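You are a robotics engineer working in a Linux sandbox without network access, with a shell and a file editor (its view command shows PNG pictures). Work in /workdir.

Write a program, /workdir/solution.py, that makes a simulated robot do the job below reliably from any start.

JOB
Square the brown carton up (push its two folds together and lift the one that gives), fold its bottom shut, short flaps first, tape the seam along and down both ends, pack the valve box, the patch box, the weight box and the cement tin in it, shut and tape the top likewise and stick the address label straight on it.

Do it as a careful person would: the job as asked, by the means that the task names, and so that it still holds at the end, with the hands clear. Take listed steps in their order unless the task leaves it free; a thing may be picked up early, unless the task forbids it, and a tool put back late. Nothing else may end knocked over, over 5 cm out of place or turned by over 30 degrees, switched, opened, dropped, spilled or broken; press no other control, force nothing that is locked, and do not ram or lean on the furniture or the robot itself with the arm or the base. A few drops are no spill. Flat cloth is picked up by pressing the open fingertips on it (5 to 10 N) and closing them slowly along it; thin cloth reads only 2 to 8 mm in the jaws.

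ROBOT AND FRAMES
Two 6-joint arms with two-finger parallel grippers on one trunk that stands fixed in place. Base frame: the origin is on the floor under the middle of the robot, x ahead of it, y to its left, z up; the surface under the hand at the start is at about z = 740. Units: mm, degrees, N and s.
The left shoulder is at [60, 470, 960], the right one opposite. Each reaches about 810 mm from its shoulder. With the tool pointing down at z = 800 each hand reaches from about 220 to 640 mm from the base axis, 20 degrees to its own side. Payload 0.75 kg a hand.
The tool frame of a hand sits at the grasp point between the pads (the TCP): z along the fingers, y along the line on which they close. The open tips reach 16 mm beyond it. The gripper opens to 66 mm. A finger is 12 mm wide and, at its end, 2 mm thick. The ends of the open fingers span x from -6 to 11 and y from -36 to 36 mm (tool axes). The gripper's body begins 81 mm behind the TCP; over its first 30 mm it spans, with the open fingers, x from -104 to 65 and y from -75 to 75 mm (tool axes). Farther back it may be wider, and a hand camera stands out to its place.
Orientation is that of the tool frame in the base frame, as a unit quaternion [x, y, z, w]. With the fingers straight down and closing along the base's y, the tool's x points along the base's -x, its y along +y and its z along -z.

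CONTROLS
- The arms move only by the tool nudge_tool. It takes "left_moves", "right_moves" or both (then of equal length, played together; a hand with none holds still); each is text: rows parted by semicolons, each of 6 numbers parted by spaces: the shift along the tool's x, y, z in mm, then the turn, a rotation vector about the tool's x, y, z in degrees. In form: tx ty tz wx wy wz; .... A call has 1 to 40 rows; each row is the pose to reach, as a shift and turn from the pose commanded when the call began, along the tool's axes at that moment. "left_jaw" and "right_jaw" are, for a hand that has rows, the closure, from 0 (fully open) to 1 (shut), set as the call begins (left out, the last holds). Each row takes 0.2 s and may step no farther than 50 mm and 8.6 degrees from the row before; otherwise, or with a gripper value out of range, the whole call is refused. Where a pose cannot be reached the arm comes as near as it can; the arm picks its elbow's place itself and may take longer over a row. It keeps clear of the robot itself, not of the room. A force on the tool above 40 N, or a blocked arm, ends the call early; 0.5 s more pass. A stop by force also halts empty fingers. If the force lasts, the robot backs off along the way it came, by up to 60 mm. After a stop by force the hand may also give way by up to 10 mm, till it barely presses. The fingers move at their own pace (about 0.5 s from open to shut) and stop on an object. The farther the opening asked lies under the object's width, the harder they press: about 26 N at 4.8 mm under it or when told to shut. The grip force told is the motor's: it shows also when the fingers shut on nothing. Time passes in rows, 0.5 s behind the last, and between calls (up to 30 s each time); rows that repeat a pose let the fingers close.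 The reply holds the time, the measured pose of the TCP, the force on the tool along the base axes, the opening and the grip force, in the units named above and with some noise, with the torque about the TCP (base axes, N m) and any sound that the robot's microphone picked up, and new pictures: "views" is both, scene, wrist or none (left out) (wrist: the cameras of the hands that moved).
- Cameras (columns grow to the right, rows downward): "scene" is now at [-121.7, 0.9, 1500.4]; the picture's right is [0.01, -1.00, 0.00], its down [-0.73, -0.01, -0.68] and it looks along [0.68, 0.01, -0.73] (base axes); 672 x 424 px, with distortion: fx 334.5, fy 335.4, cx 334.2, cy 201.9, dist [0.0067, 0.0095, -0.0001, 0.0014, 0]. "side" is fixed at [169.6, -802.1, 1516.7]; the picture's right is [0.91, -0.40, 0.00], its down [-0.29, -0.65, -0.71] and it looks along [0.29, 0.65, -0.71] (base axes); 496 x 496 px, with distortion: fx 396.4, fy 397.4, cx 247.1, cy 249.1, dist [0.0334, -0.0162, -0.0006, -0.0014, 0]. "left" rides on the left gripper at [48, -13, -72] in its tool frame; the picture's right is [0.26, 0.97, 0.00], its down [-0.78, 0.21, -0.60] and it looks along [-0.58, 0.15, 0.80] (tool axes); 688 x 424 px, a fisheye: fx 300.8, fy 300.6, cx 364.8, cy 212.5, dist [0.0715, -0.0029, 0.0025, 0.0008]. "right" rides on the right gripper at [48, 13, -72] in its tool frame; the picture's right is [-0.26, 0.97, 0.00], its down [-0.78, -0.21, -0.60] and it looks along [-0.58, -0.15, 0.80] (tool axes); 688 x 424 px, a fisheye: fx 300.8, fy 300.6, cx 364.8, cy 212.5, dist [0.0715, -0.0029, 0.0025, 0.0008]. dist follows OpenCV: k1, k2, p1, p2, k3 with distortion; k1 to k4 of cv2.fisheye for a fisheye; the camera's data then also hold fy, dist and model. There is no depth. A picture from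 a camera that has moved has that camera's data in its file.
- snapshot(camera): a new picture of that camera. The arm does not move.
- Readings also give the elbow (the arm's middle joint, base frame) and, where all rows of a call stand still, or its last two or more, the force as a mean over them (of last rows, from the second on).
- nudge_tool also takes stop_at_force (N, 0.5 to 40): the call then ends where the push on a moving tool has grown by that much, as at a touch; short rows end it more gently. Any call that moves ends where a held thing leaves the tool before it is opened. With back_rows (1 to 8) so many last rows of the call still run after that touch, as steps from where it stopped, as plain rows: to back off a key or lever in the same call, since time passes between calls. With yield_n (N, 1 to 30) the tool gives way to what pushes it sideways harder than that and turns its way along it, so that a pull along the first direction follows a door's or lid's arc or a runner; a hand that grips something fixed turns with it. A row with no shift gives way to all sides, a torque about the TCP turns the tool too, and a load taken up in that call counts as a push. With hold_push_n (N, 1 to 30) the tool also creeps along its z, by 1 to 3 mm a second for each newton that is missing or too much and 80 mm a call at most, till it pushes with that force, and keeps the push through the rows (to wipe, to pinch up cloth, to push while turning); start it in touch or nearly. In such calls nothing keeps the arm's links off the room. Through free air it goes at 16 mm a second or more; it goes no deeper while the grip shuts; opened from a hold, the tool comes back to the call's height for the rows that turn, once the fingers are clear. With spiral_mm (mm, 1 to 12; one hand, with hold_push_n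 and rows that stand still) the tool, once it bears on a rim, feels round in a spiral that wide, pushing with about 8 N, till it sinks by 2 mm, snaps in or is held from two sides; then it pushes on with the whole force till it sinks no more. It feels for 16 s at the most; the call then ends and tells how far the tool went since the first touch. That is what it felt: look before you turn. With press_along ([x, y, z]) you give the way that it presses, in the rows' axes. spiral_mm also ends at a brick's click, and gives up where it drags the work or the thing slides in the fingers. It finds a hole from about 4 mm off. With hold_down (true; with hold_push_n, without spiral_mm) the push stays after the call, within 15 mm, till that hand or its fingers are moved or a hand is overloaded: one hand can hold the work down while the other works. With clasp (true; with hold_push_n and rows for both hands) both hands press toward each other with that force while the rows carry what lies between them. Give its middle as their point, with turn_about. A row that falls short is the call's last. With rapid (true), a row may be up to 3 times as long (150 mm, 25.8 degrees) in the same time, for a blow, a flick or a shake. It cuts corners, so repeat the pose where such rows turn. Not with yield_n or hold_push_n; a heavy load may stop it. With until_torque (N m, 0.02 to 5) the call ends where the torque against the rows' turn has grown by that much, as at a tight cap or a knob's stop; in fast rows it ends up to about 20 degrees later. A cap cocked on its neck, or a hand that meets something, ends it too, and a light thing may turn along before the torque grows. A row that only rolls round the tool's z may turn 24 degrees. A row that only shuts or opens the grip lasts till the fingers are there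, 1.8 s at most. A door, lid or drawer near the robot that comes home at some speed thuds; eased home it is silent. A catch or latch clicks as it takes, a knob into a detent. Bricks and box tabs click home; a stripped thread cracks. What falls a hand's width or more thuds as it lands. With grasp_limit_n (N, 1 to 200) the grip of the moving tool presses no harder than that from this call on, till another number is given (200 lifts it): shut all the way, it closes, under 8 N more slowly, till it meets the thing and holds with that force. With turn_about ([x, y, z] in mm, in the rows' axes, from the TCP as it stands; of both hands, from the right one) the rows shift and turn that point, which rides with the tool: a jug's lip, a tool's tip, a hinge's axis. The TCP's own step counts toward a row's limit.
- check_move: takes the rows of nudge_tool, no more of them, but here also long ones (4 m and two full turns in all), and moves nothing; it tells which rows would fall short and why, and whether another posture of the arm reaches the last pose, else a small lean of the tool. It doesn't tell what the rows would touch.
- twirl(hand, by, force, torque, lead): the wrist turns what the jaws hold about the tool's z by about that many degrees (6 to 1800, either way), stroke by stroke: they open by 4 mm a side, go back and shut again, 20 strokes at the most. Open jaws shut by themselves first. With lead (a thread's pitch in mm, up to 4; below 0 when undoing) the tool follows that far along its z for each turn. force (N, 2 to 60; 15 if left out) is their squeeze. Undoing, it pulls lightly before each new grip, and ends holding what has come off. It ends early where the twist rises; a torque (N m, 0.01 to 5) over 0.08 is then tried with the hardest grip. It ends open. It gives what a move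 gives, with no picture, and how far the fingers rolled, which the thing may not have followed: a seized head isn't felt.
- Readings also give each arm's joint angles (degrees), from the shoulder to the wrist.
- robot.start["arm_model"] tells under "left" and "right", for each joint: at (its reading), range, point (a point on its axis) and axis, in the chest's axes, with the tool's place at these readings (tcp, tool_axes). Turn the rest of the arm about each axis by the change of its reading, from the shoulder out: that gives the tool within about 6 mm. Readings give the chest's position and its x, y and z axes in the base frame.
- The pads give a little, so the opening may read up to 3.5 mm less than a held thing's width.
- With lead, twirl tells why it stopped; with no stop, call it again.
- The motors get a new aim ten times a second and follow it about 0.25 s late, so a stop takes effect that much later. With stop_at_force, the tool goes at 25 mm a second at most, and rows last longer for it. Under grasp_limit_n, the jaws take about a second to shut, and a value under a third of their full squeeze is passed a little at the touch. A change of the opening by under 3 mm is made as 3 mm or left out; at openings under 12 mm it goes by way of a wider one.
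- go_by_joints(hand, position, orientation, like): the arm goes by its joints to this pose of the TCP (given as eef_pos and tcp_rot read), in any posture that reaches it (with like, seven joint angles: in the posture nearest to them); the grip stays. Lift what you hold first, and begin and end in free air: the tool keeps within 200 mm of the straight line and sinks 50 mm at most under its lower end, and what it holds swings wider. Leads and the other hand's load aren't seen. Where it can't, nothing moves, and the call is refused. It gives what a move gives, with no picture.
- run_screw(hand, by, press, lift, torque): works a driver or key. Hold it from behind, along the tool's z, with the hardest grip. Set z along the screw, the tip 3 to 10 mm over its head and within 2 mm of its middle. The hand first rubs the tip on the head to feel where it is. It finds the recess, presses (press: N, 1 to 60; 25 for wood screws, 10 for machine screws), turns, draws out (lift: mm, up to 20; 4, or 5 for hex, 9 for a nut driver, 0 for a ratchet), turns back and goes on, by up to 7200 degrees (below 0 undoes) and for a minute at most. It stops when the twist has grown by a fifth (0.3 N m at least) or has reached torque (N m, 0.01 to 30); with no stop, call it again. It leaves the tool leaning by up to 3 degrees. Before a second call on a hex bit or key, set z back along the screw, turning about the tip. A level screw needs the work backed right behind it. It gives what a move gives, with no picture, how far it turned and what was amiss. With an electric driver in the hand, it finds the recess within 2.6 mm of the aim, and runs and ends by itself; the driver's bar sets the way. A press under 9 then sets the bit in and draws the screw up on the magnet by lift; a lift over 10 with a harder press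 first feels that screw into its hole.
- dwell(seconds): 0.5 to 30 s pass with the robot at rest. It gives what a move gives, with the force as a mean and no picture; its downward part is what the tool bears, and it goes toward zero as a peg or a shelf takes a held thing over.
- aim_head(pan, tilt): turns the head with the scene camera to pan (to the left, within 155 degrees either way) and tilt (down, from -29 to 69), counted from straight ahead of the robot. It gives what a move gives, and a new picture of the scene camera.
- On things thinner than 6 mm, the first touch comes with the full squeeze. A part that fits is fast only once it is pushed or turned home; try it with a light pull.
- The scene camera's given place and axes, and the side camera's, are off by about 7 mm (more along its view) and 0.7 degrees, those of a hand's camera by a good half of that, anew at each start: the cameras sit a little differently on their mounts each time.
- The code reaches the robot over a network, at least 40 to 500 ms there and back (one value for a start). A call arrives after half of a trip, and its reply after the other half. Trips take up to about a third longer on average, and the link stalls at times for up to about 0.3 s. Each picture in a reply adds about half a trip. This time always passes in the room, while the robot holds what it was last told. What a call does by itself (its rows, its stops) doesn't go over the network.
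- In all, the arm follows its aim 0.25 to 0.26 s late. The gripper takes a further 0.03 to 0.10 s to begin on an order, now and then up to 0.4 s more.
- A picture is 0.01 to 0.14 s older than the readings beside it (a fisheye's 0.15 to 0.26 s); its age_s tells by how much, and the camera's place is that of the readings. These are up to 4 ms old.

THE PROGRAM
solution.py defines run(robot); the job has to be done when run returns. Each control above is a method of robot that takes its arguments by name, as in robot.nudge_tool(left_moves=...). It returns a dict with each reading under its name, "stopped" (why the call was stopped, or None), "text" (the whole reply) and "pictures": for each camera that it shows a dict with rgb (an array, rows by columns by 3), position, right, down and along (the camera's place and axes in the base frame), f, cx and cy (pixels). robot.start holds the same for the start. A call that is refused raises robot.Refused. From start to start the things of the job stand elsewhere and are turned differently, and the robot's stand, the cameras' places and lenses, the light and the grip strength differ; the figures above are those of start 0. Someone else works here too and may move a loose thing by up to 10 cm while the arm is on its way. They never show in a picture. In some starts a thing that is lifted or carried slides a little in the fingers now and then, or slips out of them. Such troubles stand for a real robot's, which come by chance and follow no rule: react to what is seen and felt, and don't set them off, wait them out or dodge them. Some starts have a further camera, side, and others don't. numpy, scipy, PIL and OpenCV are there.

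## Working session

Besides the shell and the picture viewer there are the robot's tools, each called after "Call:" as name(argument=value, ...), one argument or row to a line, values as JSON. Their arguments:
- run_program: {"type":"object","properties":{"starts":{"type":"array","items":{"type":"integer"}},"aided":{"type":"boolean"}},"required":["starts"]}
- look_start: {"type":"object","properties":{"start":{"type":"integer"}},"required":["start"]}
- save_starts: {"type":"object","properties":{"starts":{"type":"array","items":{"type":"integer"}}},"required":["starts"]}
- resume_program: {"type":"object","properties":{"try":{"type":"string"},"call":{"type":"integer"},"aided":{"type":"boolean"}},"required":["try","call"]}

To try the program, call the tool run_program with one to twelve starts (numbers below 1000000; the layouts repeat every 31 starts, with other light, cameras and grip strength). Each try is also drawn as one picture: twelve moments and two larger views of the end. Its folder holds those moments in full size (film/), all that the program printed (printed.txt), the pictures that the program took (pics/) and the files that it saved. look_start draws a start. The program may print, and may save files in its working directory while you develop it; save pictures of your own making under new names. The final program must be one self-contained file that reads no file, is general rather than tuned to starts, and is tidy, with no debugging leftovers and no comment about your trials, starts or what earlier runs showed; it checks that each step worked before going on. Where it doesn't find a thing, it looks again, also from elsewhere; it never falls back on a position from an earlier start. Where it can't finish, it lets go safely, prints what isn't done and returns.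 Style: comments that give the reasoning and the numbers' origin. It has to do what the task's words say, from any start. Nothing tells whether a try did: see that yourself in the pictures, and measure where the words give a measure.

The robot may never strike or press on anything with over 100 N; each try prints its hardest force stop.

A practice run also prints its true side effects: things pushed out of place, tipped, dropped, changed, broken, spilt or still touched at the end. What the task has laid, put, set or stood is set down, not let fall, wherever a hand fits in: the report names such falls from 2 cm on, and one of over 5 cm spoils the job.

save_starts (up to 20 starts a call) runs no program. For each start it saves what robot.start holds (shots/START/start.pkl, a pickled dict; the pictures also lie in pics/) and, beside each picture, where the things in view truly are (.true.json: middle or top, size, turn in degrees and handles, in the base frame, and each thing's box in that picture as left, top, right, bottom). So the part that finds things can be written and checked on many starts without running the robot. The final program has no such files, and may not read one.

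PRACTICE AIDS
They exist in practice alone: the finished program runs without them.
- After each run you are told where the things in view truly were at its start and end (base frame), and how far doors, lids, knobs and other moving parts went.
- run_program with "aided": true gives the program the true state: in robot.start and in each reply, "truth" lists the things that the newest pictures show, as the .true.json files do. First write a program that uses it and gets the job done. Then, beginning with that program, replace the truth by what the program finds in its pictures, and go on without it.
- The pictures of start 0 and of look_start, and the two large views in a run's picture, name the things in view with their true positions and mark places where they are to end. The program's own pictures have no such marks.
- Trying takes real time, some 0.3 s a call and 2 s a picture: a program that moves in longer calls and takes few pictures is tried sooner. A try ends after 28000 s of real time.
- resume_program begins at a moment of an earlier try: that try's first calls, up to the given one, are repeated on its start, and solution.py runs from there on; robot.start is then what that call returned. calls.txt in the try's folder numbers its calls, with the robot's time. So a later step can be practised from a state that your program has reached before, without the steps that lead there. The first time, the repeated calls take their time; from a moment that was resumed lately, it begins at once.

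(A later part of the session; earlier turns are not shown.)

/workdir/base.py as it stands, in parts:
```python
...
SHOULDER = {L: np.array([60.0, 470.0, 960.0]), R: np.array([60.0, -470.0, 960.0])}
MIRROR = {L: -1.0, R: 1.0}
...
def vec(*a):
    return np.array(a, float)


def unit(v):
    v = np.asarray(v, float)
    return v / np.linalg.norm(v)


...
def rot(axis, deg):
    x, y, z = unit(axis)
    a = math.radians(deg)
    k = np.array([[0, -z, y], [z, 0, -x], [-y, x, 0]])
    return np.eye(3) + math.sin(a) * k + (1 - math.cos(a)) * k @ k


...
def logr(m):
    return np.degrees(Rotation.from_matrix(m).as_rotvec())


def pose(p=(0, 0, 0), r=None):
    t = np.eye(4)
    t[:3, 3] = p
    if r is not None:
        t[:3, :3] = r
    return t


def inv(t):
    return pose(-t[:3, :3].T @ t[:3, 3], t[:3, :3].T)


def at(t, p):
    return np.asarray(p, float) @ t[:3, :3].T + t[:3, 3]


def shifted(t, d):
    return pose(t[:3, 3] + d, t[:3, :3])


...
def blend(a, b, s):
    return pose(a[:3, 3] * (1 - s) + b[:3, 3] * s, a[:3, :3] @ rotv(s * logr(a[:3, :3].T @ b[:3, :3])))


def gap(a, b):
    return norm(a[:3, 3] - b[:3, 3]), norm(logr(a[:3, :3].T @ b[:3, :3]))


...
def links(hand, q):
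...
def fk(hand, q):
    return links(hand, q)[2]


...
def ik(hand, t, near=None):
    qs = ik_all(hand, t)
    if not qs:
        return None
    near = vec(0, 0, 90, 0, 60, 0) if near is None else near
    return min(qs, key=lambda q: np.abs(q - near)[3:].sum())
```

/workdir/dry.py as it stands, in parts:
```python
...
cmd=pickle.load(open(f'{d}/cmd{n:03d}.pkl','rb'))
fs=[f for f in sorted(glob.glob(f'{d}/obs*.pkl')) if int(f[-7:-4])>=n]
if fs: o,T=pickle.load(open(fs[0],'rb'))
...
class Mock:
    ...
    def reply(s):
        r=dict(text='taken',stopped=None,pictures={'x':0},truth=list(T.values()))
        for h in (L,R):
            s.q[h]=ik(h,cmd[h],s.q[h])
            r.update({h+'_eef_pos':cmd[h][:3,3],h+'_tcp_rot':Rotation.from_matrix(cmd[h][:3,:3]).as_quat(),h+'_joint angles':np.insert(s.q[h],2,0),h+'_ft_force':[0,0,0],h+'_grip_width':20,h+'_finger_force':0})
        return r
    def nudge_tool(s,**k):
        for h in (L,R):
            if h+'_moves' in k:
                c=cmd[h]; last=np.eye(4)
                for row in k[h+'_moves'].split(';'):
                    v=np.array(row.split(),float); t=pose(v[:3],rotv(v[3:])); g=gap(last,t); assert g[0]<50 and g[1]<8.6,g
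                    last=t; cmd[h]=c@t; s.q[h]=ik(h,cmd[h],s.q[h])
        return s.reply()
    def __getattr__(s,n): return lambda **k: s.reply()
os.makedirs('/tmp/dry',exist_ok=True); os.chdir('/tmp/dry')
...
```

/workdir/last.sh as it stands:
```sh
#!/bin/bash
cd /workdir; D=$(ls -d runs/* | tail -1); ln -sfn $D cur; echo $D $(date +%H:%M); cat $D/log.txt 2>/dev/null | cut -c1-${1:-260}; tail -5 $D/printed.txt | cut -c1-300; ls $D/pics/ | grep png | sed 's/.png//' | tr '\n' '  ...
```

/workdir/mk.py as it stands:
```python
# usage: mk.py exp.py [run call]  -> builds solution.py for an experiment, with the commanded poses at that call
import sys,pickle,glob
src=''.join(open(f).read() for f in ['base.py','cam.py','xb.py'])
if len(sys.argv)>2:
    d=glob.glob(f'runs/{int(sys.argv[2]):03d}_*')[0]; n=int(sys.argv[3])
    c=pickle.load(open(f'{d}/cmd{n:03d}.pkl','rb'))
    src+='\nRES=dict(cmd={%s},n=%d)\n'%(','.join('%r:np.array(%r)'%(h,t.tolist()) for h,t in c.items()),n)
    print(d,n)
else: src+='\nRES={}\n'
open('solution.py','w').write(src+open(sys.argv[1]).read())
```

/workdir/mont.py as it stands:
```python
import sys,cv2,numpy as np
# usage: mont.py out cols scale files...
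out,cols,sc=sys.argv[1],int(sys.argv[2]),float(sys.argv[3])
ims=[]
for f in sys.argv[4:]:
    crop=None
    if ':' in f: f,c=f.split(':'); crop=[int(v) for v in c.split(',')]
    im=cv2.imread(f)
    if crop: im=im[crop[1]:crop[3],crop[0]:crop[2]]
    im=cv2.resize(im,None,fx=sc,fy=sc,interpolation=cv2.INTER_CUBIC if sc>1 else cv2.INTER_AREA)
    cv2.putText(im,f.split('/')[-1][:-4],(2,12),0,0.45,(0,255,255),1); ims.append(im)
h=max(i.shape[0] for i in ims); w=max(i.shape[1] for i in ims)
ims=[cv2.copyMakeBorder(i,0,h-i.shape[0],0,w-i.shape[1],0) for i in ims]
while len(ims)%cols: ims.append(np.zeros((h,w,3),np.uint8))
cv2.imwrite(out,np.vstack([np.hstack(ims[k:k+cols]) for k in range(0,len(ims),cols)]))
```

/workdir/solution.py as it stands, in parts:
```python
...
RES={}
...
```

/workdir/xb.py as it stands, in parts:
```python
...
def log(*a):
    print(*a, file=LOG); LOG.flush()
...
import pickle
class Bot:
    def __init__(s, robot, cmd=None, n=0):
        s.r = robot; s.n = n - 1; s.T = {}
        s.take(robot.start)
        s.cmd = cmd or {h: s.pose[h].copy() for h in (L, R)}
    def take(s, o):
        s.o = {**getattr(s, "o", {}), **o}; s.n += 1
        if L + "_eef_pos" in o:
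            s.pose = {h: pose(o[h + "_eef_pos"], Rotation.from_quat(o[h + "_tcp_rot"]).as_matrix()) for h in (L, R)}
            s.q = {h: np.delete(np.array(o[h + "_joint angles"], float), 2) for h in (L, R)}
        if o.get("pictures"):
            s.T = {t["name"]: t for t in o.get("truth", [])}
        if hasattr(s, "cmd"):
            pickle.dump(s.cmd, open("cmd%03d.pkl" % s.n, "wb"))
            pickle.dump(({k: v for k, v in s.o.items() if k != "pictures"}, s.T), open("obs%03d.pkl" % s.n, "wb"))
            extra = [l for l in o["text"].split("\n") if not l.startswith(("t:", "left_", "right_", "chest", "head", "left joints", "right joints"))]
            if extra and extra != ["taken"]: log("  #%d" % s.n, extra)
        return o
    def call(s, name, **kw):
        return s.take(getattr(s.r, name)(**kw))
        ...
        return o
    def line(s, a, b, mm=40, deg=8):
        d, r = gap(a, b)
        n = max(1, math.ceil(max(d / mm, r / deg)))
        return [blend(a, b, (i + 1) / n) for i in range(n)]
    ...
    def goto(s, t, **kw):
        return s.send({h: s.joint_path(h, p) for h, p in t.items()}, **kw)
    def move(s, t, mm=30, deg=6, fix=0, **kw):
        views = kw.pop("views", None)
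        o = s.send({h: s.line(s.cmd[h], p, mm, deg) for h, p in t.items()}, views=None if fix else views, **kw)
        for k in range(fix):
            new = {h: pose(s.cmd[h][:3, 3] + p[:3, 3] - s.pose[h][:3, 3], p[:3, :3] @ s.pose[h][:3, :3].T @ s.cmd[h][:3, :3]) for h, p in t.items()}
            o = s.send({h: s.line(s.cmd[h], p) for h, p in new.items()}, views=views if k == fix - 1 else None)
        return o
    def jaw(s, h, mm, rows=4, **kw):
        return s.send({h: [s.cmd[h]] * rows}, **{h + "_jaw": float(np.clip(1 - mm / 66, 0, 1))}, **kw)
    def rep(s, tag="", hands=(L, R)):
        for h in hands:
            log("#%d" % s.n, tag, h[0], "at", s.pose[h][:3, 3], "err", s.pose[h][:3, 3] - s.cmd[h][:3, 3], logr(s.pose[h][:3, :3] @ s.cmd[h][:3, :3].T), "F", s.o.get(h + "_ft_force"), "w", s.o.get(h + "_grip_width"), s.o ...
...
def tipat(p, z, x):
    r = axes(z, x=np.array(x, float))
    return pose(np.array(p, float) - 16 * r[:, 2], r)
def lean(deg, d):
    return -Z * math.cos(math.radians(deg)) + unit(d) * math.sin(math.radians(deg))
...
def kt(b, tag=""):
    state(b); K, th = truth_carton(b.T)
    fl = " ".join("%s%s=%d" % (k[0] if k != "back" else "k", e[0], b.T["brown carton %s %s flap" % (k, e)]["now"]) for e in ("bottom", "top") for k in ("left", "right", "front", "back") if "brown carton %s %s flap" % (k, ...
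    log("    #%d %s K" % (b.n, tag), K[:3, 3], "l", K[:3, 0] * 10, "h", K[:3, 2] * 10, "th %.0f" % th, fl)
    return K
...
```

```bash
cd /workdir
python3 - <<'E'
s=open('xb.py').read()
a=s.index("class Bot:"); b=s.index("    def line(s, a, b")
s=s[:a]+'''def slack(h, q):
    e, w, t = links(h, q); s = SHOULDER[h]
    out = rot(Z, MIRROR[h] * q[0])[:, 0]
    fore, hand = (e + w) / 2, w + 110 * t[:3, 2]
    g2 = ((s + e) / 2 + fore + hand - 3 * s) @ out / 1000; g3 = (fore + hand - 2 * e) @ out / 1000
    return vec(0, 1.55 * g2, 0.7 * g3, 0, 0, 0), vec(0.2, 0.62 + 0.5 * abs(g2), 0.46, 0.3, 0.3, 0.3)
class Bot:
    def __init__(s, robot, st=None, n=0):
        s.r = robot; s.n = n - 1; s.T = {}
        s.take(robot.start)
        if st and "raw" in st:
            s.cmd, s.raw, s.side, s.bias = st["cmd"], st["raw"], st["side"], st["bias"]
        else:
            s.cmd = {h: s.pose[h].copy() for h in (L, R)}; s.raw = dict(s.cmd)
            s.side = {h: np.zeros(6) for h in (L, R)}; s.bias = {h: np.zeros(6) for h in (L, R)}
            for h in (L, R): s.jump(h, s.pose[h], s.q[h])
    def jump(s, h, t, near=None):
        q = ik(h, t, s.q[h] if near is None else near); sag, db = slack(h, q)
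        s.side[h] = np.clip((q - s.q[h]) / 0.3, -1, 1); s.bias[h] = np.zeros(6)
        qc = q - sag + s.side[h] * db
        s.cmd[h] = t; s.raw[h] = c = fk(h, qc)
        return s.call("go_by_joints", hand=h, position=c[:3, 3].tolist(), orientation=Rotation.from_matrix(c[:3, :3]).as_quat().tolist(), like=np.insert(qc, 2, 0).tolist())
    def take(s, o):
        s.o = {**getattr(s, "o", {}), **o}; s.n += 1
        if L + "_eef_pos" in o:
            s.pose = {h: pose(o[h + "_eef_pos"], Rotation.from_quat(o[h + "_tcp_rot"]).as_matrix()) for h in (L, R)}
            s.q = {h: np.delete(np.array(o[h + "_joint angles"], float), 2) for h in (L, R)}
        if o.get("pictures"):
            s.T = {t["name"]: t for t in o.get("truth", [])}; s.pics = o["pictures"]
        if hasattr(s, "cmd"):
            if o.get("stopped"):
                log("STOP", o["stopped"][:200])
                for h in (L, R):
                    s.cmd[h] = s.pose[h].copy(); s.raw[h] = s.pose[h].copy(); s.bias[h] = np.zeros(6)
            pickle.dump(dict(cmd=s.cmd, raw=s.raw, side=s.side, bias=s.bias), open("cmd%03d.pkl" % s.n, "wb"))
            pickle.dump(({k: v for k, v in s.o.items() if k != "pictures"}, s.T), open("obs%03d.pkl" % s.n, "wb"))
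            extra = [l for l in o["text"].split("\\n") if not l.startswith(("t:", "left_", "right_", "chest", "head", "left joints", "right joints", "taken", "stop"))]
            if extra: log("  #%d" % s.n, extra)
        return o
    def call(s, name, **kw):
        return s.take(getattr(s.r, name)(**kw))
    def send(s, paths, **kw):
        n = max(len(p) for p in paths.values())
        views = kw.pop("views", None)
        raw = {}; want = {}
        for h, p in paths.items():
            p = want[h] = (list(p) + [p[-1]] * n)[:n]
            q = ik(h, s.cmd[h], s.q[h]); raw[h] = [s.raw[h]]
            if q is None: q = s.q[h]
            for k, t in enumerate(p):
                q2 = ik(h, t, q)
                assert q2 is not None and np.abs(q2 - q).max() < 70, "path %s row %d: %s -> %s at %s" % (h, k, q, q2, t[:3, 3])
                s.side[h] = np.clip(s.side[h] + (q2 - q) / 0.15, -1, 1)
                s.bias[h] = s.bias[h] * np.exp(-np.abs(q2 - q).max() / 40)
                sag, db = slack(h, q2); q = q2
                raw[h].append(fk(h, q - sag + s.side[h] * db + s.bias[h]))
        rows = []
        for k in range(n):
            m = max(math.ceil(max(d / 49, r / 8.4, 1)) for d, r in (gap(raw[h][k], raw[h][k + 1]) for h in raw))
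            rows += [({h: blend(raw[h][k], raw[h][k + 1], (i + 1) / m) for h in raw}, k) for i in range(m)]
        for i in range(0, len(rows), 40):
            part = rows[i:i + 40]; args = {}
            for h in paths:
                c = inv(s.raw[h])
                args[h + "_moves"] = ";".join(" ".join("%.3f" % v for v in np.r_[(c @ r[h])[:3, 3], logr((c @ r[h])[:3, :3])]) for r, _ in part)
                s.raw[h] = part[-1][0][h]; s.cmd[h] = want[h][part[-1][1]]
            if views and i + 40 >= len(rows): args["views"] = views
            o = s.take(s.r.nudge_tool(**args, **kw))
            if o["stopped"]:
                assert "stop_at_force" in kw
                break
            assert "out of reach" not in o["text"]
        return o
    def settle(s, hands, **kw):
        for h in hands:
            e = ik(h, s.cmd[h], s.q[h]) - s.q[h]
            for j in range(6):
                if abs(e[j]) > 0.12:
                    if e[j] * s.side[h][j] > 0: s.bias[h][j] += e[j]
                    s.side[h][j] = np.sign(e[j])
        return s.send({h: [s.cmd[h]] * 2 for h in hands}, **kw)
'''+s[b:]
a=s.index("        for k in range(fix):"); b=s.index("        return o\n    def jaw")
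s=s[:a]+'''        for k in range(fix):
            o = s.settle(list(t), views=views if k == fix - 1 else None)
'''+s[b:]
open('xb.py','w').write(s)
s=open('mk.py').read()
s=s.replace('''src+='\\nRES=dict(cmd={%s},n=%d)\\n'%(','.join('%r:np.array(%r)'%(h,t.tolist()) for h,t in c.items()),n)''','''src+='\\nRES=dict(st=%s,n=%d)\\n'%('{'+','.join('%r:{%s}'%(k,','.join('%r:np.array(%r)'%(h,t.tolist()) for h,t in v.items())) for k,v in c.items())+'}' if 'raw' in c else None,n)''')
open('mk.py','w').write(s)
s=open('dry.py').read()
s=s.replace("fs=[f for","cmd=cmd.get('raw',cmd)\nfs=[f for")
s=s.replace("    def __getattr__","""    def go_by_joints(s,hand,position,orientation,like=None):
        cmd[hand]=pose(position,Rotation.from_quat(orientation).as_matrix()); s.q[hand]=np.delete(like,2); return s.reply()
    def __getattr__""")
open('dry.py','w').write(s)
E
cat > exp11.py <<'E'
def run(robot):
    b = Bot(robot, **RES)
    K = kt(b)
    W = pose(at(K, (0, 0, -51)), np.column_stack([K[:3, 1], K[:3, 0], Z]))
    def hold(a):
        ar = math.radians(a)
        return W @ tipat((-25, 121.75 - 55 * math.sin(ar) + 3.5 * math.cos(ar), -4 + 55 * math.cos(ar) + 3.5 * math.sin(ar)), lean(52, -Y), -Y)
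    g = 40
    def strad(phi, tip, inner):
        z = lean(phi, X); out = np.cross(z, Y) * np.sign(np.cross(z, Y)[0])
        return W @ tipat(np.array(tip, float) + (1 if inner else -1) * g / 2 * out, z, Y)
    def outer(a, r, gp=2):
        ar = math.radians(a)
        return vec(86.75 - r * math.sin(ar) + gp * math.cos(ar), -62, r * math.cos(ar) + gp * math.sin(ar))
    b.goto({L: shifted(hold(60), 25 * Z), R: shifted(b.cmd[R], 70 * Z)}, left_jaw=1, right_jaw=1 - g / 66); b.rep()
    b.send({L: b.line(b.cmd[L], hold(60)) + [hold(a) for a in range(70, 121, 10)]}); b.rep("hold", [L])
    a0 = strad(12, (86.75 - 36, -62, -3), True)
    b.goto({R: strad(25, (86.75 - 20, -62, 100), True)}); b.rep("above", [R]); kt(b)
    b.move({R: strad(18, (86.75 - 30, -62, 60), True)}, mm=10, views="wrist"); b.rep("in", [R])
    b.move({R: a0}, mm=8, views="wrist"); b.rep("down", [R]); kt(b); b.call("snapshot", camera="side")
    for p0, p1 in ((12, 30), (30, 50)):
        b.send({R: [strad(p, (86.75 - 36, -62, -3), True) for p in np.linspace(p0, p1, 7)[1:]]}); b.rep("tilt", [R]); kt(b)
    b.call("snapshot", camera="side")
    b.move({R: strad(40, outer(55, 64), False)}, mm=6); b.rep("out", [R]); kt(b)
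    b.send({R: [strad(p, outer(a, 64), False) for p, a in zip(np.linspace(40, 15, 9), np.linspace(55, 95, 9))]}, views="wrist"); b.rep("shut", [R]); kt(b)
    b.call("snapshot", camera="side")
E
python3 mk.py exp11.py 27 126; python3 dry.py 27 126
```

```text
runs/027_start8 126
[(427, 'b.send({R: [strad(p, (86.75 - 36, -62, -3), True) for p in np.linspace(p0, p1, 7)[1:]]}); b.rep("tilt", [R]); ')] AssertionError('path right row 3: [ 48.3  29.1  78.5 -41.8  59.4 171. ] -> [ 49.4  28.7  80.7 133.5 -58.5  -4.7] at [ 504.6 -141.4  949.4]')
```

```bash
cd /workdir && sed -i 's/g \/ 2 \* out, z, Y)/g \/ 2 * out, z, -Y)/' exp11.py; python3 mk.py exp11.py 27 126; python3 dry.py 27 126
```

```text
runs/027_start8 126
dry ok
```

Call:
resume_program(
  try="027_start8",
  call=126,
  aided=true,
)

```text
start 8: the program ran to its end; ended at 214 s after 21 calls; force stops 0; side effects: depot carton left bottom is still touched; depot carton back bottom is still touched; depot carton front bottom is still touched; picture: runs/034_start8/film.png
truly, at the start (base frame, mm): brown carton middle [393.0, -13.0, 742.0], turned -90.0 degrees; valve box middle [305.0, 192.0, 761.0], turned -29.0 degrees; brown carton inside top [349.0, -13.0, 828.0], turned -90.0 degrees; patch box middle [346.0, 364.0, 756.0], turned -57.0 degrees; weight box middle [446.0, 322.0, 757.0], turned -13.0 degrees; cement tin middle [467.0, 173.0, 766.0], turned -117.0 degrees; address label middle [568.0, 277.0, 815.0], turned -107.0 degrees; brown carton left wall middle [394.0, 22.0, 749.0], turned to 2.0 degrees (shut 90.0, open 0.0); brown carton left bottom flap middle [304.0, 23.0, 749.0], turned to 0.0 degrees (shut 90.0, open 0.0); brown carton front bottom flap middle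 [300.0, -12.0, 742.0], turned to 0.0 degrees (shut 90.0, open 0.0); brown carton left top flap middle [484.0, 21.0, 749.0], turned to 0.0 degrees (shut 90.0, open 0.0); brown carton front top flap middle [487.0, -14.0, 742.0], turned to 0.0 degrees (shut 90.0, open 0.0); brown carton back wall middle [392.0, -183.0, 752.0], turned to 178.0 degrees (shut 90.0, open 0.0); brown carton back bottom flap middle [298.0, -182.0, 752.0], turned to 0.0 degrees (shut 90.0, open 0.0); spare tape roll middle [470.0, 450.0, 764.0], turned -90.0 degrees; brown carton back top flap middle [486.0, -184.0, 752.0], turned to 0.0 degrees (shut 90.0, open 0.0)
truly, at the end (base frame, mm): brown carton middle [370.0, -33.0, 876.0], turned -112.0 degrees; valve box middle [299.0, 193.0, 761.0], turned -28.0 degrees; brown carton inside top [450.0, -66.0, 921.0], turned -112.0 degrees; patch box middle [346.0, 364.0, 756.0], turned -57.0 degrees; weight box middle [446.0, 322.0, 757.0], turned -13.0 degrees; cement tin middle [482.0, 173.0, 766.0], turned -120.0 degrees; address label middle [568.0, 277.0, 815.0], turned -107.0 degrees; brown carton left bottom flap middle [483.0, 11.0, 912.0], turned to 105.1 degrees (shut 90.0, open 0.0); brown carton right bottom flap middle [420.0, -135.0, 925.0], turned to 87.7 degrees (shut 90.0, open 0.0); brown carton left wall middle [498.0, 50.0, 876.0], turned to 92.2 degrees (shut 90.0, open 0.0); brown carton back bottom flap middle [498.0, -79.0, 948.0], turned to 61.3 degrees (shut 90.0, open 0.0); brown carton right wall middle [405.0, -176.0, 876.0], turned to 92.2 degrees (shut 90.0, open 0.0); brown carton front bottom flap middle [370.0, -33.0, 970.0], turned to 0.2 degrees (shut 90.0, open 0.0); brown carton back wall middle [533.0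, -93.0, 876.0], turned to 87.8 degrees (shut 90.0, open 0.0); brown carton left top flap middle [498.0, 50.0, 786.0], turned to -0.1 degrees (shut 90.0, open 0.0); brown carton front top flap middle [372.0, -34.0, 783.0], turned to 2.7 degrees (shut 90.0, open 0.0)
truly, parts that move: brown carton left wall turns from 90 (shut) to 0 (open) degrees: 2 at the start, 2 to 92.2 on the way, 92.2 at the end; brown carton left bottom flap turns from 90 (shut) to 0 (open) degrees: 0 at the start, 0 to 105.6 on the way, 105.1 at the end; brown carton front bottom flap turns from 90 (shut) to 0 (open) degrees: 0 at the start, 0 to 0.2 on the way, 0.2 at the end; brown carton left top flap turns from 90 (shut) to 0 (open) degrees: 0 at the start, -0.1 to 0 on the way, -0.1 at the end; brown carton front top flap turns from 90 (shut) to 0 (open) degrees: 0 at the start, 0 to 2.7 on the way, 2.7 at the end; brown carton back wall turns from 90 (shut) to 0 (open) degrees: 178 at the start, 87.8 to 178 on the way, 87.8 at the end; brown carton back bottom flap turns from 90 (shut) to 0 (open) degrees: 0 at the start, 0 to 61.3 on the way, 61.3 at the end; brown carton back top flap turns from 90 (shut) to 0 (open) degrees: 0 at the start, 0 to 1.6 on the way, 1.6 at the end
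```

```bash
cd /workdir && ./last.sh 170
```

```text
runs/034_start8 19:24
    #129  K [468.  -67.5 876.2] l [ 2.5  9.7 -0. ] h [ -0.   0. -10.] th 88 lb=65 rb=59 fb=0 kb=0 lt=0 rt=0
#130  l at [466.4  23.  987. ] err [ 0.1 -1.4 -1.6] [ 0.  -0.3  0.1] F [17.2, -10.3, -0.4] w 0.0 17.2
#130  r at [ 426.9 -211.5 1059.5] err [ 0.   0.1 -0.7] [-0.3 -0.2 -0. ] F [0.3, 0.8, -6.9] w 39.9 0.0
#131 hold l at [465.1  15.3 921.8] err [-0.3 -5.7 13.2] [-1.5 -1.2 -0.2] F [13.3, -10.6, 13.1] w 0.0 17.2
#132 above r at [ 526.6 -146.7 1051.2] err [-1.2  0.6  1. ] [ 0.1  0.1 -0.1] F [-16.8, -16.2, -9.3] w 39.9 0.1
    #133  K [469.4 -67.  877.1] l [ 2.5  9.7 -0.1] h [ -0.   -0.1 -10. ] th 88 lb=105 rb=59 fb=0 kb=0 lt=0 ft=1
#134 in r at [ 520.5 -145.1 1009.2] err [-0.2  0.4  0.6] [ 0.1  0.1 -0.1] F [3.1, 1.7, 5.3] w 40.3 0.0
#135 down r at [ 517.4 -143.7  947.1] err [0.4 0.8 3.1] [ 0.3 -0.4 -0.4] F [3.7, 3.0, 7.2] w 39.9 0.1
    #136  K [466.1 -66.3 876.6] l [ 2.8  9.6 -0. ] h [ -0.  -0. -10.] th 89 lb=105 rb=87 fb=0 kb=1 lt=0 ft=1
#138 tilt r at [ 511.9 -142.9  951.9] err [ 1.6 -0.2  3.8] [ 0.5 -0.6  0.2] F [16.5, 13.6, 2.3] w 40.9 2.0
    #139  K [462.2 -65.7 876.2] l [3.1 9.5 0. ] h [ -0.   0. -10.] th 91 lb=105 rb=91 fb=0 kb=11 lt=0 ft=1
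#140 tilt r at [ 505.5 -142.1  960.3] err [ 3.6 -1.6 10.5] [ 0.9 -1.2  0.1] F [13.4, 12.7, 4.7] w 40.3 1.9
    #141  K [456.9 -64.2 876.2] l [3.4 9.4 0. ] h [ -0.   0. -10.] th 92 lb=105 rb=88 fb=0 kb=20 lt=0 ft=1
#143 out r at [ 468.6 -136.1  964.9] err [ 6.8 -6.1 -0. ] [ 0.  -0.3 -0.9] F [6.6, -3.3, -6.9] w 38.9 2.0
    #144  K [451.5 -62.9 876.2] l [3.8 9.2 0. ] h [ -0.   0. -10.] th 92 lb=105 rb=87 fb=0 kb=30 lt=0 ft=2
#145 shut r at [ 463.6 -134.7  954.1] err [12.  -7.4 20.2] [ 0.8 -2.5 -1.1] F [1.4, -4.7, 14.8] w 41.2 7.2
    #146  K [451.5 -62.8 876.2] l [3.8 9.2 0. ] h [ -0.   0. -10.] th 92 lb=105 rb=87 fb=0 kb=61 lt=0 ft=2
161_scene 164_scene 168_scene 169_right 170_right 171_scene 172_side 174_scene 176_scene 177_side 179_scene 180_right 181_scene 182_side 
```

```bash
cd /workdir && python3 mont.py v/a.png 3 1.6 cur/pics/172_side.png:30,30,330,290 cur/pics/177_side.png:30,30,330,290 cur/pics/182_side.png:30,30,330,290 cur/pics/171_scene.png:170,60,470,320 cur/pics/176_scene.png:170,60,470,320 cur/pics/181_scene.png:170,60,470,320;  python3 mont.py v/b.png 2 0.9 cur/pics/170_right.png cur/pics/180_right.png
```

```text
(no output)
```

View /workdir/v/a.png

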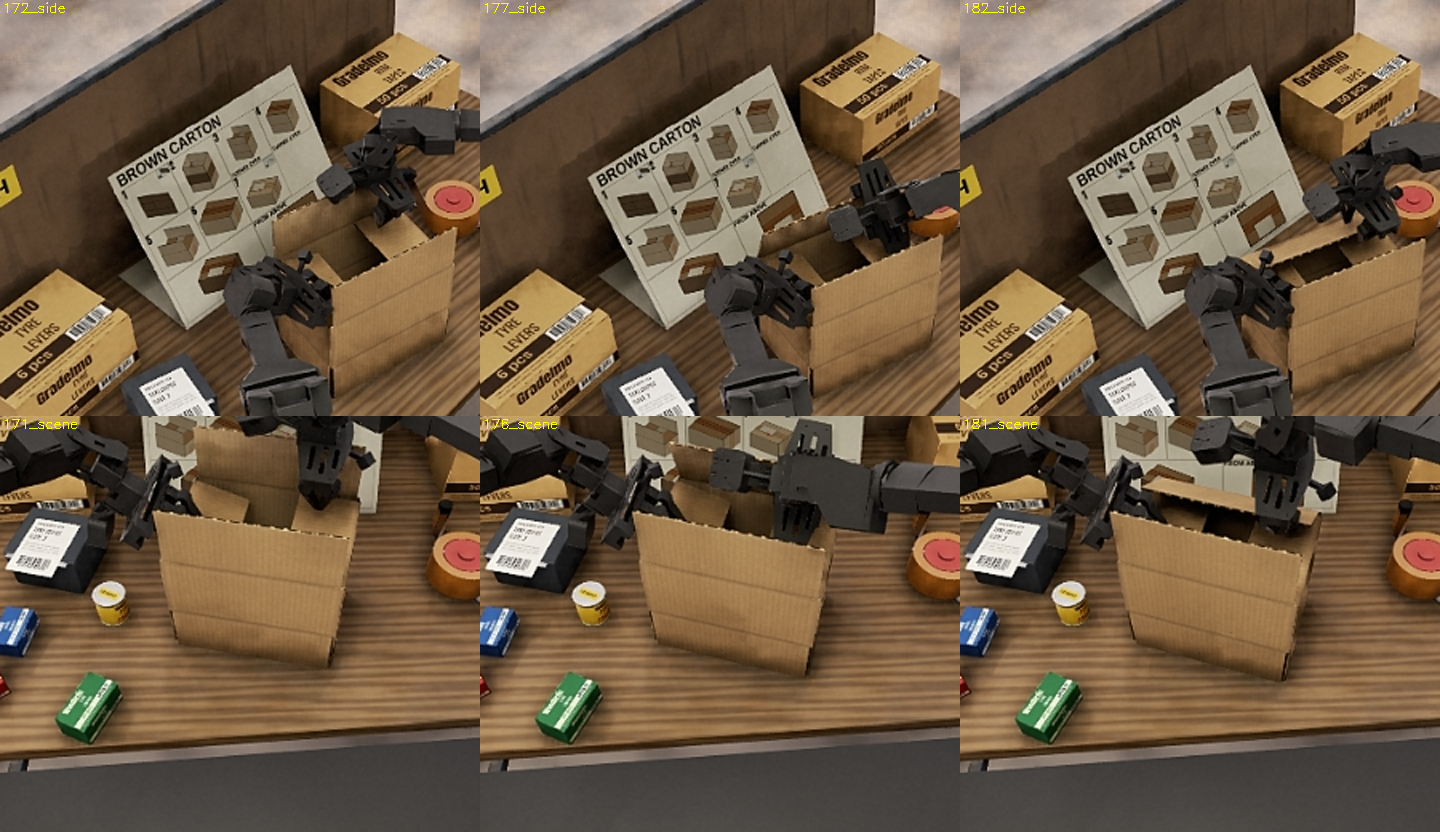

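View /workdir/v/b.png

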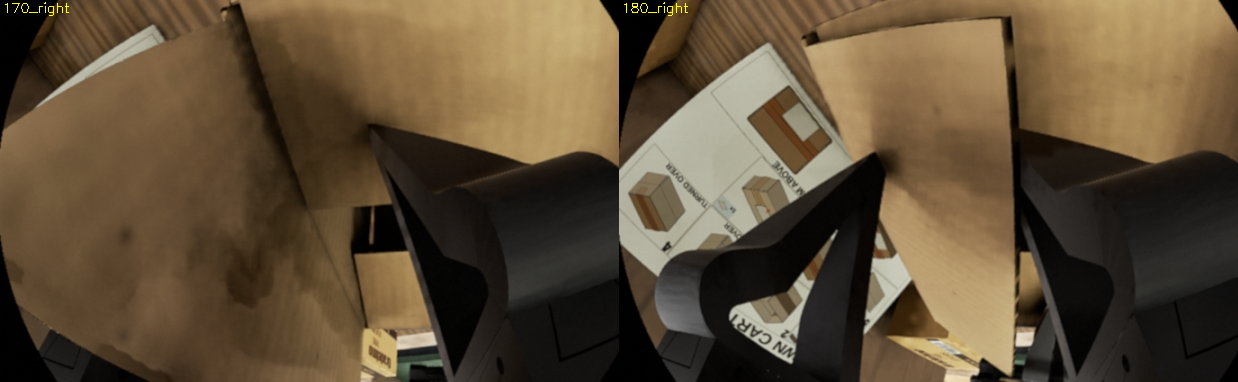

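```bash
cd /workdir && cat > exp11.py <<'E'
def run(robot):
    b = Bot(robot, **RES)
    def frame(tag=""):
        K = kt(b, tag); return pose(at(K, (0, 0, -51)), np.column_stack([K[:3, 1], K[:3, 0], Z]))
    W = frame()
    def hold(a):
        ar = math.radians(a)
        return W @ tipat((-18, 121.75 - 55 * math.sin(ar) + 3.5 * math.cos(ar), -4 + 55 * math.cos(ar) + 3.5 * math.sin(ar)), lean(52, -Y), -Y)
    def strad(phi, tip, g):
        z = lean(phi, X); out = np.cross(z, Y) * np.sign(np.cross(z, Y)[0])
        return W @ tipat(np.array(tip, float) + g / 2 * out, z, -Y)
    def outer(a, r, gp=2, y=-62, s=1):
        ar = math.radians(a)
        return vec(s * (86.75 - r * math.sin(ar) + gp * math.cos(ar)), y, r * math.cos(ar) + gp * math.sin(ar))
    J = lambda g: 1 - g / 66
    b.goto({L: shifted(hold(60), 25 * Z), R: shifted(b.cmd[R], 70 * Z)}, left_jaw=1, right_jaw=J(40))
    b.send({L: b.line(b.cmd[L], hold(60)) + [hold(a) for a in range(70, 121, 10)]})
    b.goto({R: strad(25, (86.75 - 20, -62, 100), 40)})
    b.move({R: strad(15, (86.75 - 25, -62, 60), 40)}, mm=10)
    b.move({R: strad(8, (86.75 - 25, -62, -8), 40)}, mm=8); b.rep("down", [R]); kt(b)
    b.move({R: strad(8, (86.75 - 12, -62, -8), 13)}, mm=2, right_jaw=J(13), views="wrist"); b.rep("narrow", [R]); kt(b)
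    for p0, p1 in ((8, 30), (30, 52)):
        b.send({R: [strad(p, (86.75 - 12 - 0.1 * p, -62, -8 + 0.12 * p), 13) for p in np.linspace(p0, p1, 7)[1:]]}, views="wrist"); b.rep("tilt", [R]); kt(b)
    b.move({R: strad(52, outer(50, 55), -13)}, mm=6); b.rep("out", [R]); kt(b)
    for g, p, a in ((28, 48, 54), (43, 40, 58), (58, 30, 62)):
        b.move({R: strad(p, outer(a, 55), -g)}, right_jaw=J(g)); b.rep("open", [R]); kt(b)
    b.send({R: [strad(p, outer(a, 55), -58) for p, a in zip(np.linspace(30, 8, 7), np.linspace(62, 97, 7))]}, views="wrist"); b.rep("shut", [R]); W = frame()
    b.move({R: shifted(b.cmd[R], 60 * Z), L: shifted(b.cmd[L], vec(0, 60, 90))}); W = frame("free")
    A = lambda z: W @ tipat((35, -45, z), lean(15, Y), Y)
    B = lambda a, gp=4: W @ tipat(outer(a, 65, gp, 20, -1), unit(vec(0.15, -1.1, -1)), -Y)
    b.goto({R: A(70), L: shifted(B(0, 25), 50 * Z)}, right_jaw=0)
    b.move({R: A(-6), L: B(0, 25)}, mm=10); b.rep("anchor"); kt(b)
    for a0, a1 in ((0, 30), (30, 60), (60, 98)):
        b.send({L: b.line(b.cmd[L], B(a0), 8) + [B(a) for a in np.linspace(a0, a1, 7)[1:]]}); b.rep("near", [L]); kt(b)
    b.call("snapshot", camera="side")
E
python3 mk.py exp11.py 27 126; python3 dry.py 27 126
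```

```text
runs/027_start8 126
dry ok
```

Call:
resume_program(
  try="027_start8",
  call=126,
  aided=true,
)

```text
start 8: the program crashed; ended at 227 s after 29 calls; force stops 1, the hardest at 40 N; side effects: none; picture: runs/035_start8/film.png
truly, at the start (base frame, mm): brown carton middle [393.0, -13.0, 742.0], turned -90.0 degrees; valve box middle [305.0, 192.0, 761.0], turned -29.0 degrees; brown carton inside top [349.0, -13.0, 828.0], turned -90.0 degrees; patch box middle [346.0, 364.0, 756.0], turned -57.0 degrees; weight box middle [446.0, 322.0, 757.0], turned -13.0 degrees; cement tin middle [467.0, 173.0, 766.0], turned -117.0 degrees; address label middle [568.0, 277.0, 815.0], turned -107.0 degrees; brown carton left wall middle [394.0, 22.0, 749.0], turned to 2.0 degrees (shut 90.0, open 0.0); brown carton left bottom flap middle [304.0, 23.0, 749.0], turned to 0.0 degrees (shut 90.0, open 0.0); brown carton front bottom flap middle [300.0, -12.0, 742.0], turned to 0.0 degrees (shut 90.0, open 0.0); brown carton left top flap middle [484.0, 21.0, 749.0], turned to 0.0 degrees (shut 90.0, open 0.0); brown carton front top flap middle [487.0, -14.0, 742.0], turned to 0.0 degrees (shut 90.0, open 0.0); brown carton back wall middle [392.0, -183.0, 752.0], turned to 178.0 degrees (shut 90.0, open 0.0); brown carton back bottom flap middle [298.0, -182.0, 752.0], turned to 0.0 degrees (shut 90.0, open 0.0); spare tape roll middle [470.0, 450.0, 764.0], turned -90.0 degrees; brown carton back top flap middle [486.0, -184.0, 752.0], turned to 0.0 degrees (shut 90.0, open 0.0)
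truly, at the end (base frame, mm): brown carton middle [599.0, -36.0, 876.0], turned 133.0 degrees; valve box middle [299.0, 193.0, 761.0], turned -28.0 degrees; brown carton inside top [535.0, -95.0, 921.0], turned 133.0 degrees; patch box middle [346.0, 364.0, 756.0], turned -57.0 degrees; weight box middle [446.0, 322.0, 757.0], turned -13.0 degrees; cement tin middle [482.0, 173.0, 766.0], turned -120.0 degrees; address label middle [568.0, 277.0, 815.0], turned -107.0 degrees; brown carton back bottom flap middle [481.0, -150.0, 969.0], turned to 12.6 degrees (shut 90.0, open 0.0); brown carton right bottom flap middle [482.0, -37.0, 935.0], turned to 73.9 degrees (shut 90.0, open 0.0); brown carton back wall middle [474.0, -156.0, 876.0], turned to 88.9 degrees (shut 90.0, open 0.0); brown carton left bottom flap middle [589.0, -155.0, 928.0], turned to 84.1 degrees (shut 90.0, open 0.0); brown carton front bottom flap middle [598.0, -36.0, 970.0], turned to 1.1 degrees (shut 90.0, open 0.0); brown carton right wall middle [454.0, -7.0, 876.0], turned to 91.1 degrees (shut 90.0, open 0.0); brown carton left wall middle [619.0, -186.0, 876.0], turned to 91.1 degrees (shut 90.0, open 0.0); brown carton back top flap middle [473.0, -157.0, 783.0], turned to -0.8 degrees (shut 90.0, open 0.0); brown carton right top flap middle [454.0, -7.0, 787.0], turned to 0.1 degrees (shut 90.0, open 0.0)
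truly, parts that move: brown carton left wall turns from 90 (shut) to 0 (open) degrees: 2 at the start, 2 to 92.1 on the way, 91.1 at the end; brown carton left bottom flap turns from 90 (shut) to 0 (open) degrees: 0 at the start, 0 to 105.4 on the way, 84.1 at the end; brown carton front bottom flap turns from 90 (shut) to 0 (open) degrees: 0 at the start, 0 to 1.1 on the way, 1.1 at the end; brown carton left top flap turns from 90 (shut) to 0 (open) degrees: 0 at the start, -0.1 to 0 on the way, -0.1 at the end; brown carton front top flap turns from 90 (shut) to 0 (open) degrees: 0 at the start, 0 to 2.7 on the way, 2.7 at the end; brown carton back wall turns from 90 (shut) to 0 (open) degrees: 178 at the start, 87.9 to 178 on the way, 88.9 at the end; brown carton back bottom flap turns from 90 (shut) to 0 (open) degrees: 0 at the start, -0.1 to 37 on the way, 12.6 at the end; brown carton back top flap turns from 90 (shut) to 0 (open) degrees: 0 at the start, -0.8 to 1.9 on the way, -0.8 at the end
Traceback (most recent call last):
  File "solution.py", line 437, in run
    b.move({R: A(-6), L: B(0, 25)}, mm=10); b.rep("anchor"); kt(b)
    ~~~~~~^^^^^^^^^^^^^^^^^^^^^^^^^^^^^^^^
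  File "solution.py", line 312, in move
    o = s.send({h: s.line(s.cmd[h], p, mm, deg) for h, p in t.items()}, views=None if fix else views, **kw)
  File "solution.py", line 284, in send
    assert "stop_at_force" in kw
           ^^^^^^^^^^^^^^^^^^^^^
AssertionError
```

```bash
cd /workdir && ./last.sh 170
```

```text
runs/035_start8 19:27
    #129  K [468.  -67.5 876.2] l [ 2.5  9.7 -0. ] h [ -0.   0. -10.] th 88 lb=65 rb=59 fb=0 kb=0 lt=0 rt=0
#134 down r at [ 528.6 -146.   941.2] err [-0.3  1.6  3.4] [ 0.5 -0.6  0. ] F [3.6, 4.4, 7.6] w 39.9 0.0
    #135  K [470.  -66.9 876.2] l [2.5 9.7 0. ] h [  0.   0. -10.] th 88 lb=105 rb=91 fb=0 kb=0 lt=0 kt=1
#136 narrow r at [ 529.1 -147.3  940.2] err [0.5 0.3 4.3] [ 0.6 -0.3 -0.1] F [6.4, 5.8, 8.1] w 13.5 0.9
    #137  K [466.6 -66.2 876.2] l [2.8 9.6 0. ] h [  0.   0. -10.] th 90 lb=105 rb=90 fb=0 kb=0 lt=0 kt=1
#138 tilt r at [ 520.7 -145.1  946. ] err [1.4 0.  6.1] [ 0.5 -0.7 -0.1] F [15.3, 12.3, 3.6] w 12.9 1.1
    #139  K [461.1 -64.2 876.2] l [3.3 9.5 0. ] h [  0.   0. -10.] th 92 lb=105 rb=86 fb=0 kb=15 lt=0 kt=1
#140 tilt r at [ 510.5 -138.5  948.2] err [-0.7  4.5  7.8] [ 1.1 -0.2  0.6] F [6.0, 7.3, 2.6] w 12.9 4.0
    #141  K [460.2 -64.4 876.2] l [3.3 9.4 0. ] h [  0.   0. -10.] th 92 lb=105 rb=87 fb=0 kb=37 lt=0 kt=1
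#142 out r at [ 483.7 -140.2  965.7] err [ 3.1 -5.3 -3.1] [ 0.2  0.5 -0.9] F [12.6, 9.4, -3.9] w 11.9 3.2
    #143  K [451.1 -64.2 877.1] l [ 3.8  9.2 -0.1] h [ -0.   -0.1 -10. ] th 92 lb=105 rb=86 fb=0 kb=35 lt=0 ft=2
#144 open r at [ 477.1 -136.2  964.9] err [ 3.4 -3.1  3.5] [ 0.3 -0.4 -0.8] F [0.7, -3.2, -5.4] w 28.7 1.6
    #145  K [450.6 -64.4 876.9] l [ 3.8  9.2 -0. ] h [ -0.  -0. -10.] th 92 lb=105 rb=86 fb=0 kb=32 lt=0 ft=2
#146 open r at [ 470.1 -135.   961.8] err [ 3.9 -3.9  5.3] [ 0.3 -0.5 -0.8] F [1.7, -3.2, -6.6] w 43.2 1.7
    #147  K [450.6 -64.2 877. ] l [ 3.8  9.2 -0. ] h [ -0.  -0. -10.] th 92 lb=105 rb=86 fb=0 kb=29 lt=0 ft=2
#148 open r at [ 464.1 -133.1  961.9] err [ 6.1 -4.1  7.8] [-0.  -1.  -0.5] F [-7.3, -12.4, 1.4] w 59.4 2.1
    #149  K [450.  -63.5 876.2] l [3.9 9.2 0. ] h [ -0.   0. -10.] th 92 lb=105 rb=86 fb=0 kb=25 lt=0 ft=2
#150 shut r at [ 469.6 -137.4  955.8] err [16.4 -9.7 21.5] [ 0.9 -3.5 -1. ] F [-3.2, -12.1, 10.2] w 60.4 4.3
    #151  K [449.7 -63.5 876.2] l [3.9 9.2 0. ] h [  0.   0. -10.] th 92 lb=105 rb=86 fb=0 kb=33 lt=0 ft=2
    #153 free K [438.6 -52.7 876.2] l [4.5 8.9 0. ] h [  0.   0. -10.] th 92 lb=87 rb=74 fb=1 kb=15 lt=0 rt=0
STOP stopped in row 6 (right hand): the force on the tool passed its limit at 40 N (the readings are from after the stop); the commanded pose is now the measured one
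    o = s.send({h: s.line(s.cmd[h], p, mm, deg) for h, p in t.items()}, views=None if fix else views, **kw)
  File "solution.py", line 284, in send
    assert "stop_at_force" in kw
           ^^^^^^^^^^^^^^^^^^^^^
AssertionError
161_scene 164_scene 171_scene 172_right 173_scene 174_right 175_scene 176_right 177_scene 179_scene 181_scene 183_scene 185_scene 186_right 187_scene 189_scene 
```

```bash
cd /workdir && python3 - <<'E'
s=open('exp11.py').read()
a=s.index("    for p0, p1 in ((8, 30)")
s=s[:a]+'''    b.send({R: [strad(p, (86.75 - 12 + 0.05 * p, -62, -9 + 0.16 * p), 13) for p in np.linspace(8, 48, 12)[1:]]}); b.rep("tilt", [R]); kt(b)
    b.move({R: strad(48, outer(48, 8, 0), 0)}, mm=3, right_jaw=1); b.jaw(R, 0, views="wrist"); b.rep("pinch", [R]); W0 = W; W = frame()
    B = lambda a, gp=3, y=55: W @ tipat(outer(a, 60, gp, y, 1), lean(50, -Y), -Y)
    up = shifted(b.cmd[L], vec(0, 20, 115))
    b.send({L: b.line(b.cmd[L], up) + b.line(up, B(45, 30)) + b.line(B(45, 30), B(52), 6)}); b.rep("take", [L]); kt(b)
    b.jaw(R, 22)
    b.move({R: shifted(b.cmd[R], -12 * b.cmd[R][:3, 2] - 10 * W0[:3, 1])}, mm=6); b.move({R: shifted(b.cmd[R], -90 * W0[:3, 1] + 5 * Z)}, mm=15); b.rep("away", [R]); kt(b)
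    b.send({L: [B(a) for a in np.linspace(52, 102, 11)]}); b.rep("shut", [L]); W = frame()
    A = lambda a, gp=4: W @ tipat(outer(a, 65, gp, -10, -1), unit(vec(0.25, 1.1, -1)), Y)
    b.move({R: shifted(b.cmd[R], vec(0, -40, 120))})
    b.goto({R: shifted(A(0, 25), 50 * Z)}, right_jaw=1)
    b.move({R: A(0, 25)}, mm=10); kt(b)
    for a0, a1 in ((0, 30), (30, 60), (60, 98)):
        b.send({R: b.line(b.cmd[R], A(a0), 8) + [A(a) for a in np.linspace(a0, a1, 7)[1:]]}); b.rep("near", [R]); kt(b)
    b.call("snapshot", camera="side")
'''
open('exp11.py','w').write(s)
E
python3 mk.py exp11.py 27 126; python3 dry.py 27 126
```

```text
runs/027_start8 126
[(431, 'b.send({L: b.line(b.cmd[L], up) + b.line(up, B(45, 30)) + b.line(B(45, 30), B(52), 6)}); b.rep("take", [L]); k')] AssertionError('path left row 4: [ 32.1  48.9  35.6  49.2  80.2 105.2] -> None at [ 523.2    0.2 1008.4]')
```

```bash
cd /workdir && sed -i 's/outer(a, 60, gp, y, 1), lean(50, -Y), -Y)/outer(a, 60, gp, y, 1), unit(vec(0.3, -1.3, -1)), -Y)/; s/gp=3, y=55/gp=3, y=70/; s/vec(0, 20, 115)/vec(0, 35, 105)/' exp11.py; python3 mk.py exp11.py 27 126; python3 dry.py 27 126
```

```text
runs/027_start8 126
[(431, 'b.send({L: b.line(b.cmd[L], up) + b.line(up, B(45, 30)) + b.line(B(45, 30), B(52), 6)}); b.rep("take", [L]); k')] AssertionError('path left row 5: [31.7 49.1 38.  48.7 71.9 94.5] -> None at [ 549.7   -3.9 1000.2]')
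```

```bash
cd /workdir && python3 - <<'E'
s=open('exp11.py').read()
s=s.replace("    W = frame()\n    def hold",'''    W = frame()
    def short(W, a, r=60, gp=3.5):
        ar = math.radians(a); y, z = 121.75 - r * math.sin(ar) + gp * math.cos(ar), -4 + r * math.cos(ar) + gp * math.sin(ar)
        return {L: W @ tipat((0, y, z), lean(45, -Y), -Y), R: W @ tipat((0, -y, z), lean(45, Y), Y)}
    def through(ts, **kw):
        return b.send({h: b.line(b.cmd[h], ts[0][h]) + [t[h] for t in ts[1:]] for h in ts[0]}, **kw)
    through([short(W, a) for a in range(20, 116, 8)])
    W1 = pose((385, -110, 927))
    through([short(blend(W, W1, f), 115) for f in np.linspace(0, 1, 12)]); W = frame("dragged")
    if len(b.T) < 5: W = W1
    through([short(W, a) for a in range(110, 30, -10)]); W = frame() if len(b.T) > 5 else W1
    def hold''')
s=s.replace('''K = kt(b, tag); return''','''K = kt(b, tag)
        if len(b.T) < 5 and b.n > 131: return pose((385, -110, 927))
        return''')
open('exp11.py','w').write(s)
E
python3 mk.py exp11.py 27 126; python3 dry.py 27 126
```

```text
runs/027_start8 126
dry ok
```

Call:
resume_program(
  try="027_start8",
  call=126,
  aided=true,
)

```text
start 8: the program crashed; ended at 245 s after 36 calls; force stops 1, the hardest at 40 N; side effects: depot carton back is still touched; depot carton back bottom is still touched; depot carton right top is still touched; depot carton front top is still touched; picture: runs/036_start8/film.png
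truly, at the start (base frame, mm): brown carton middle [393.0, -13.0, 742.0], turned -90.0 degrees; valve box middle [305.0, 192.0, 761.0], turned -29.0 degrees; brown carton inside top [349.0, -13.0, 828.0], turned -90.0 degrees; patch box middle [346.0, 364.0, 756.0], turned -57.0 degrees; weight box middle [446.0, 322.0, 757.0], turned -13.0 degrees; cement tin middle [467.0, 173.0, 766.0], turned -117.0 degrees; address label middle [568.0, 277.0, 815.0], turned -107.0 degrees; brown carton left wall middle [394.0, 22.0, 749.0], turned to 2.0 degrees (shut 90.0, open 0.0); brown carton left bottom flap middle [304.0, 23.0, 749.0], turned to 0.0 degrees (shut 90.0, open 0.0); brown carton front bottom flap middle [300.0, -12.0, 742.0], turned to 0.0 degrees (shut 90.0, open 0.0); brown carton left top flap middle [484.0, 21.0, 749.0], turned to 0.0 degrees (shut 90.0, open 0.0); brown carton front top flap middle [487.0, -14.0, 742.0], turned to 0.0 degrees (shut 90.0, open 0.0); brown carton back wall middle [392.0, -183.0, 752.0], turned to 178.0 degrees (shut 90.0, open 0.0); brown carton back bottom flap middle [298.0, -182.0, 752.0], turned to 0.0 degrees (shut 90.0, open 0.0); spare tape roll middle [470.0, 450.0, 764.0], turned -90.0 degrees; brown carton back top flap middle [486.0, -184.0, 752.0], turned to 0.0 degrees (shut 90.0, open 0.0)
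truly, at the end (base frame, mm): brown carton middle [502.0, -97.0, 911.0], turned 109.0 degrees; valve box middle [299.0, 193.0, 761.0], turned -28.0 degrees; brown carton inside top [454.0, -171.0, 952.0], turned 109.0 degrees; patch box middle [346.0, 364.0, 756.0], turned -57.0 degrees; weight box middle [446.0, 322.0, 757.0], turned -13.0 degrees; cement tin middle [482.0, 173.0, 766.0], turned -120.0 degrees; address label middle [568.0, 277.0, 815.0], turned -107.0 degrees; brown carton back bottom flap middle [392.0, -275.0, 965.0], turned to -38.3 degrees (shut 90.0, open 0.0); brown carton front top flap middle [449.0, -40.0, 858.0], turned to 6.1 degrees (shut 90.0, open 0.0); brown carton back wall middle [369.0, -208.0, 912.0], turned to 77.6 degrees (shut 90.0, open 0.0); brown carton right bottom flap middle [462.0, -142.0, 1017.0], turned to 60.6 degrees (shut 90.0, open 0.0); brown carton right top flap middle [364.0, -27.0, 957.0], turned to 0.7 degrees (shut 90.0, open 0.0); brown carton right wall middle [412.0, -83.0, 1009.0], turned to 102.4 degrees (shut 90.0, open 0.0); brown carton left bottom flap middle [480.0, -245.0, 883.0], turned to 64.4 degrees (shut 90.0, open 0.0); brown carton back top flap middle [319.0, -150.0, 859.0], turned to -0.7 degrees (shut 90.0, open 0.0); brown carton front bottom flap middle [562.0, -146.0, 961.0], turned to -19.1 degrees (shut 90.0, open 0.0)
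truly, parts that move: brown carton left wall turns from 90 (shut) to 0 (open) degrees: 2 at the start, 2 to 91.6 on the way, 90.1 at the end; brown carton left bottom flap turns from 90 (shut) to 0 (open) degrees: 0 at the start, 0 to 108.4 on the way, 64.4 at the end; brown carton front bottom flap turns from 90 (shut) to 0 (open) degrees: 0 at the start, -19.2 to 0 on the way, -19.1 at the end; brown carton left top flap turns from 90 (shut) to 0 (open) degrees: 0 at the start, -0.1 to 0 on the way, -0.1 at the end; brown carton front top flap turns from 90 (shut) to 0 (open) degrees: 0 at the start, 0 to 6.1 on the way, 6.1 at the end; brown carton back wall turns from 90 (shut) to 0 (open) degrees: 178 at the start, 77.6 to 178 on the way, 77.6 at the end; brown carton back bottom flap turns from 90 (shut) to 0 (open) degrees: 0 at the start, -38.4 to 47.4 on the way, -38.3 at the end; brown carton back top flap turns from 90 (shut) to 0 (open) degrees: 0 at the start, -0.7 to 1.4 on the way, -0.7 at the end
Traceback (most recent call last):
  File "solution.py", line 452, in run
    b.send({R: b.line(b.cmd[R], A(a0), 8) + [A(a) for a in np.linspace(a0, a1, 7)[1:]]}); b.rep("near", [R]); kt(b)
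    ~~~~~~^^^^^^^^^^^^^^^^^^^^^^^^^^^^^^^^^^^^^^^^^^^^^^^^^^^^^^^^^^^^^^^^^^^^^^^^^^^^^^
  File "solution.py", line 284, in send
    assert "stop_at_force" in kw
           ^^^^^^^^^^^^^^^^^^^^^
AssertionError
```

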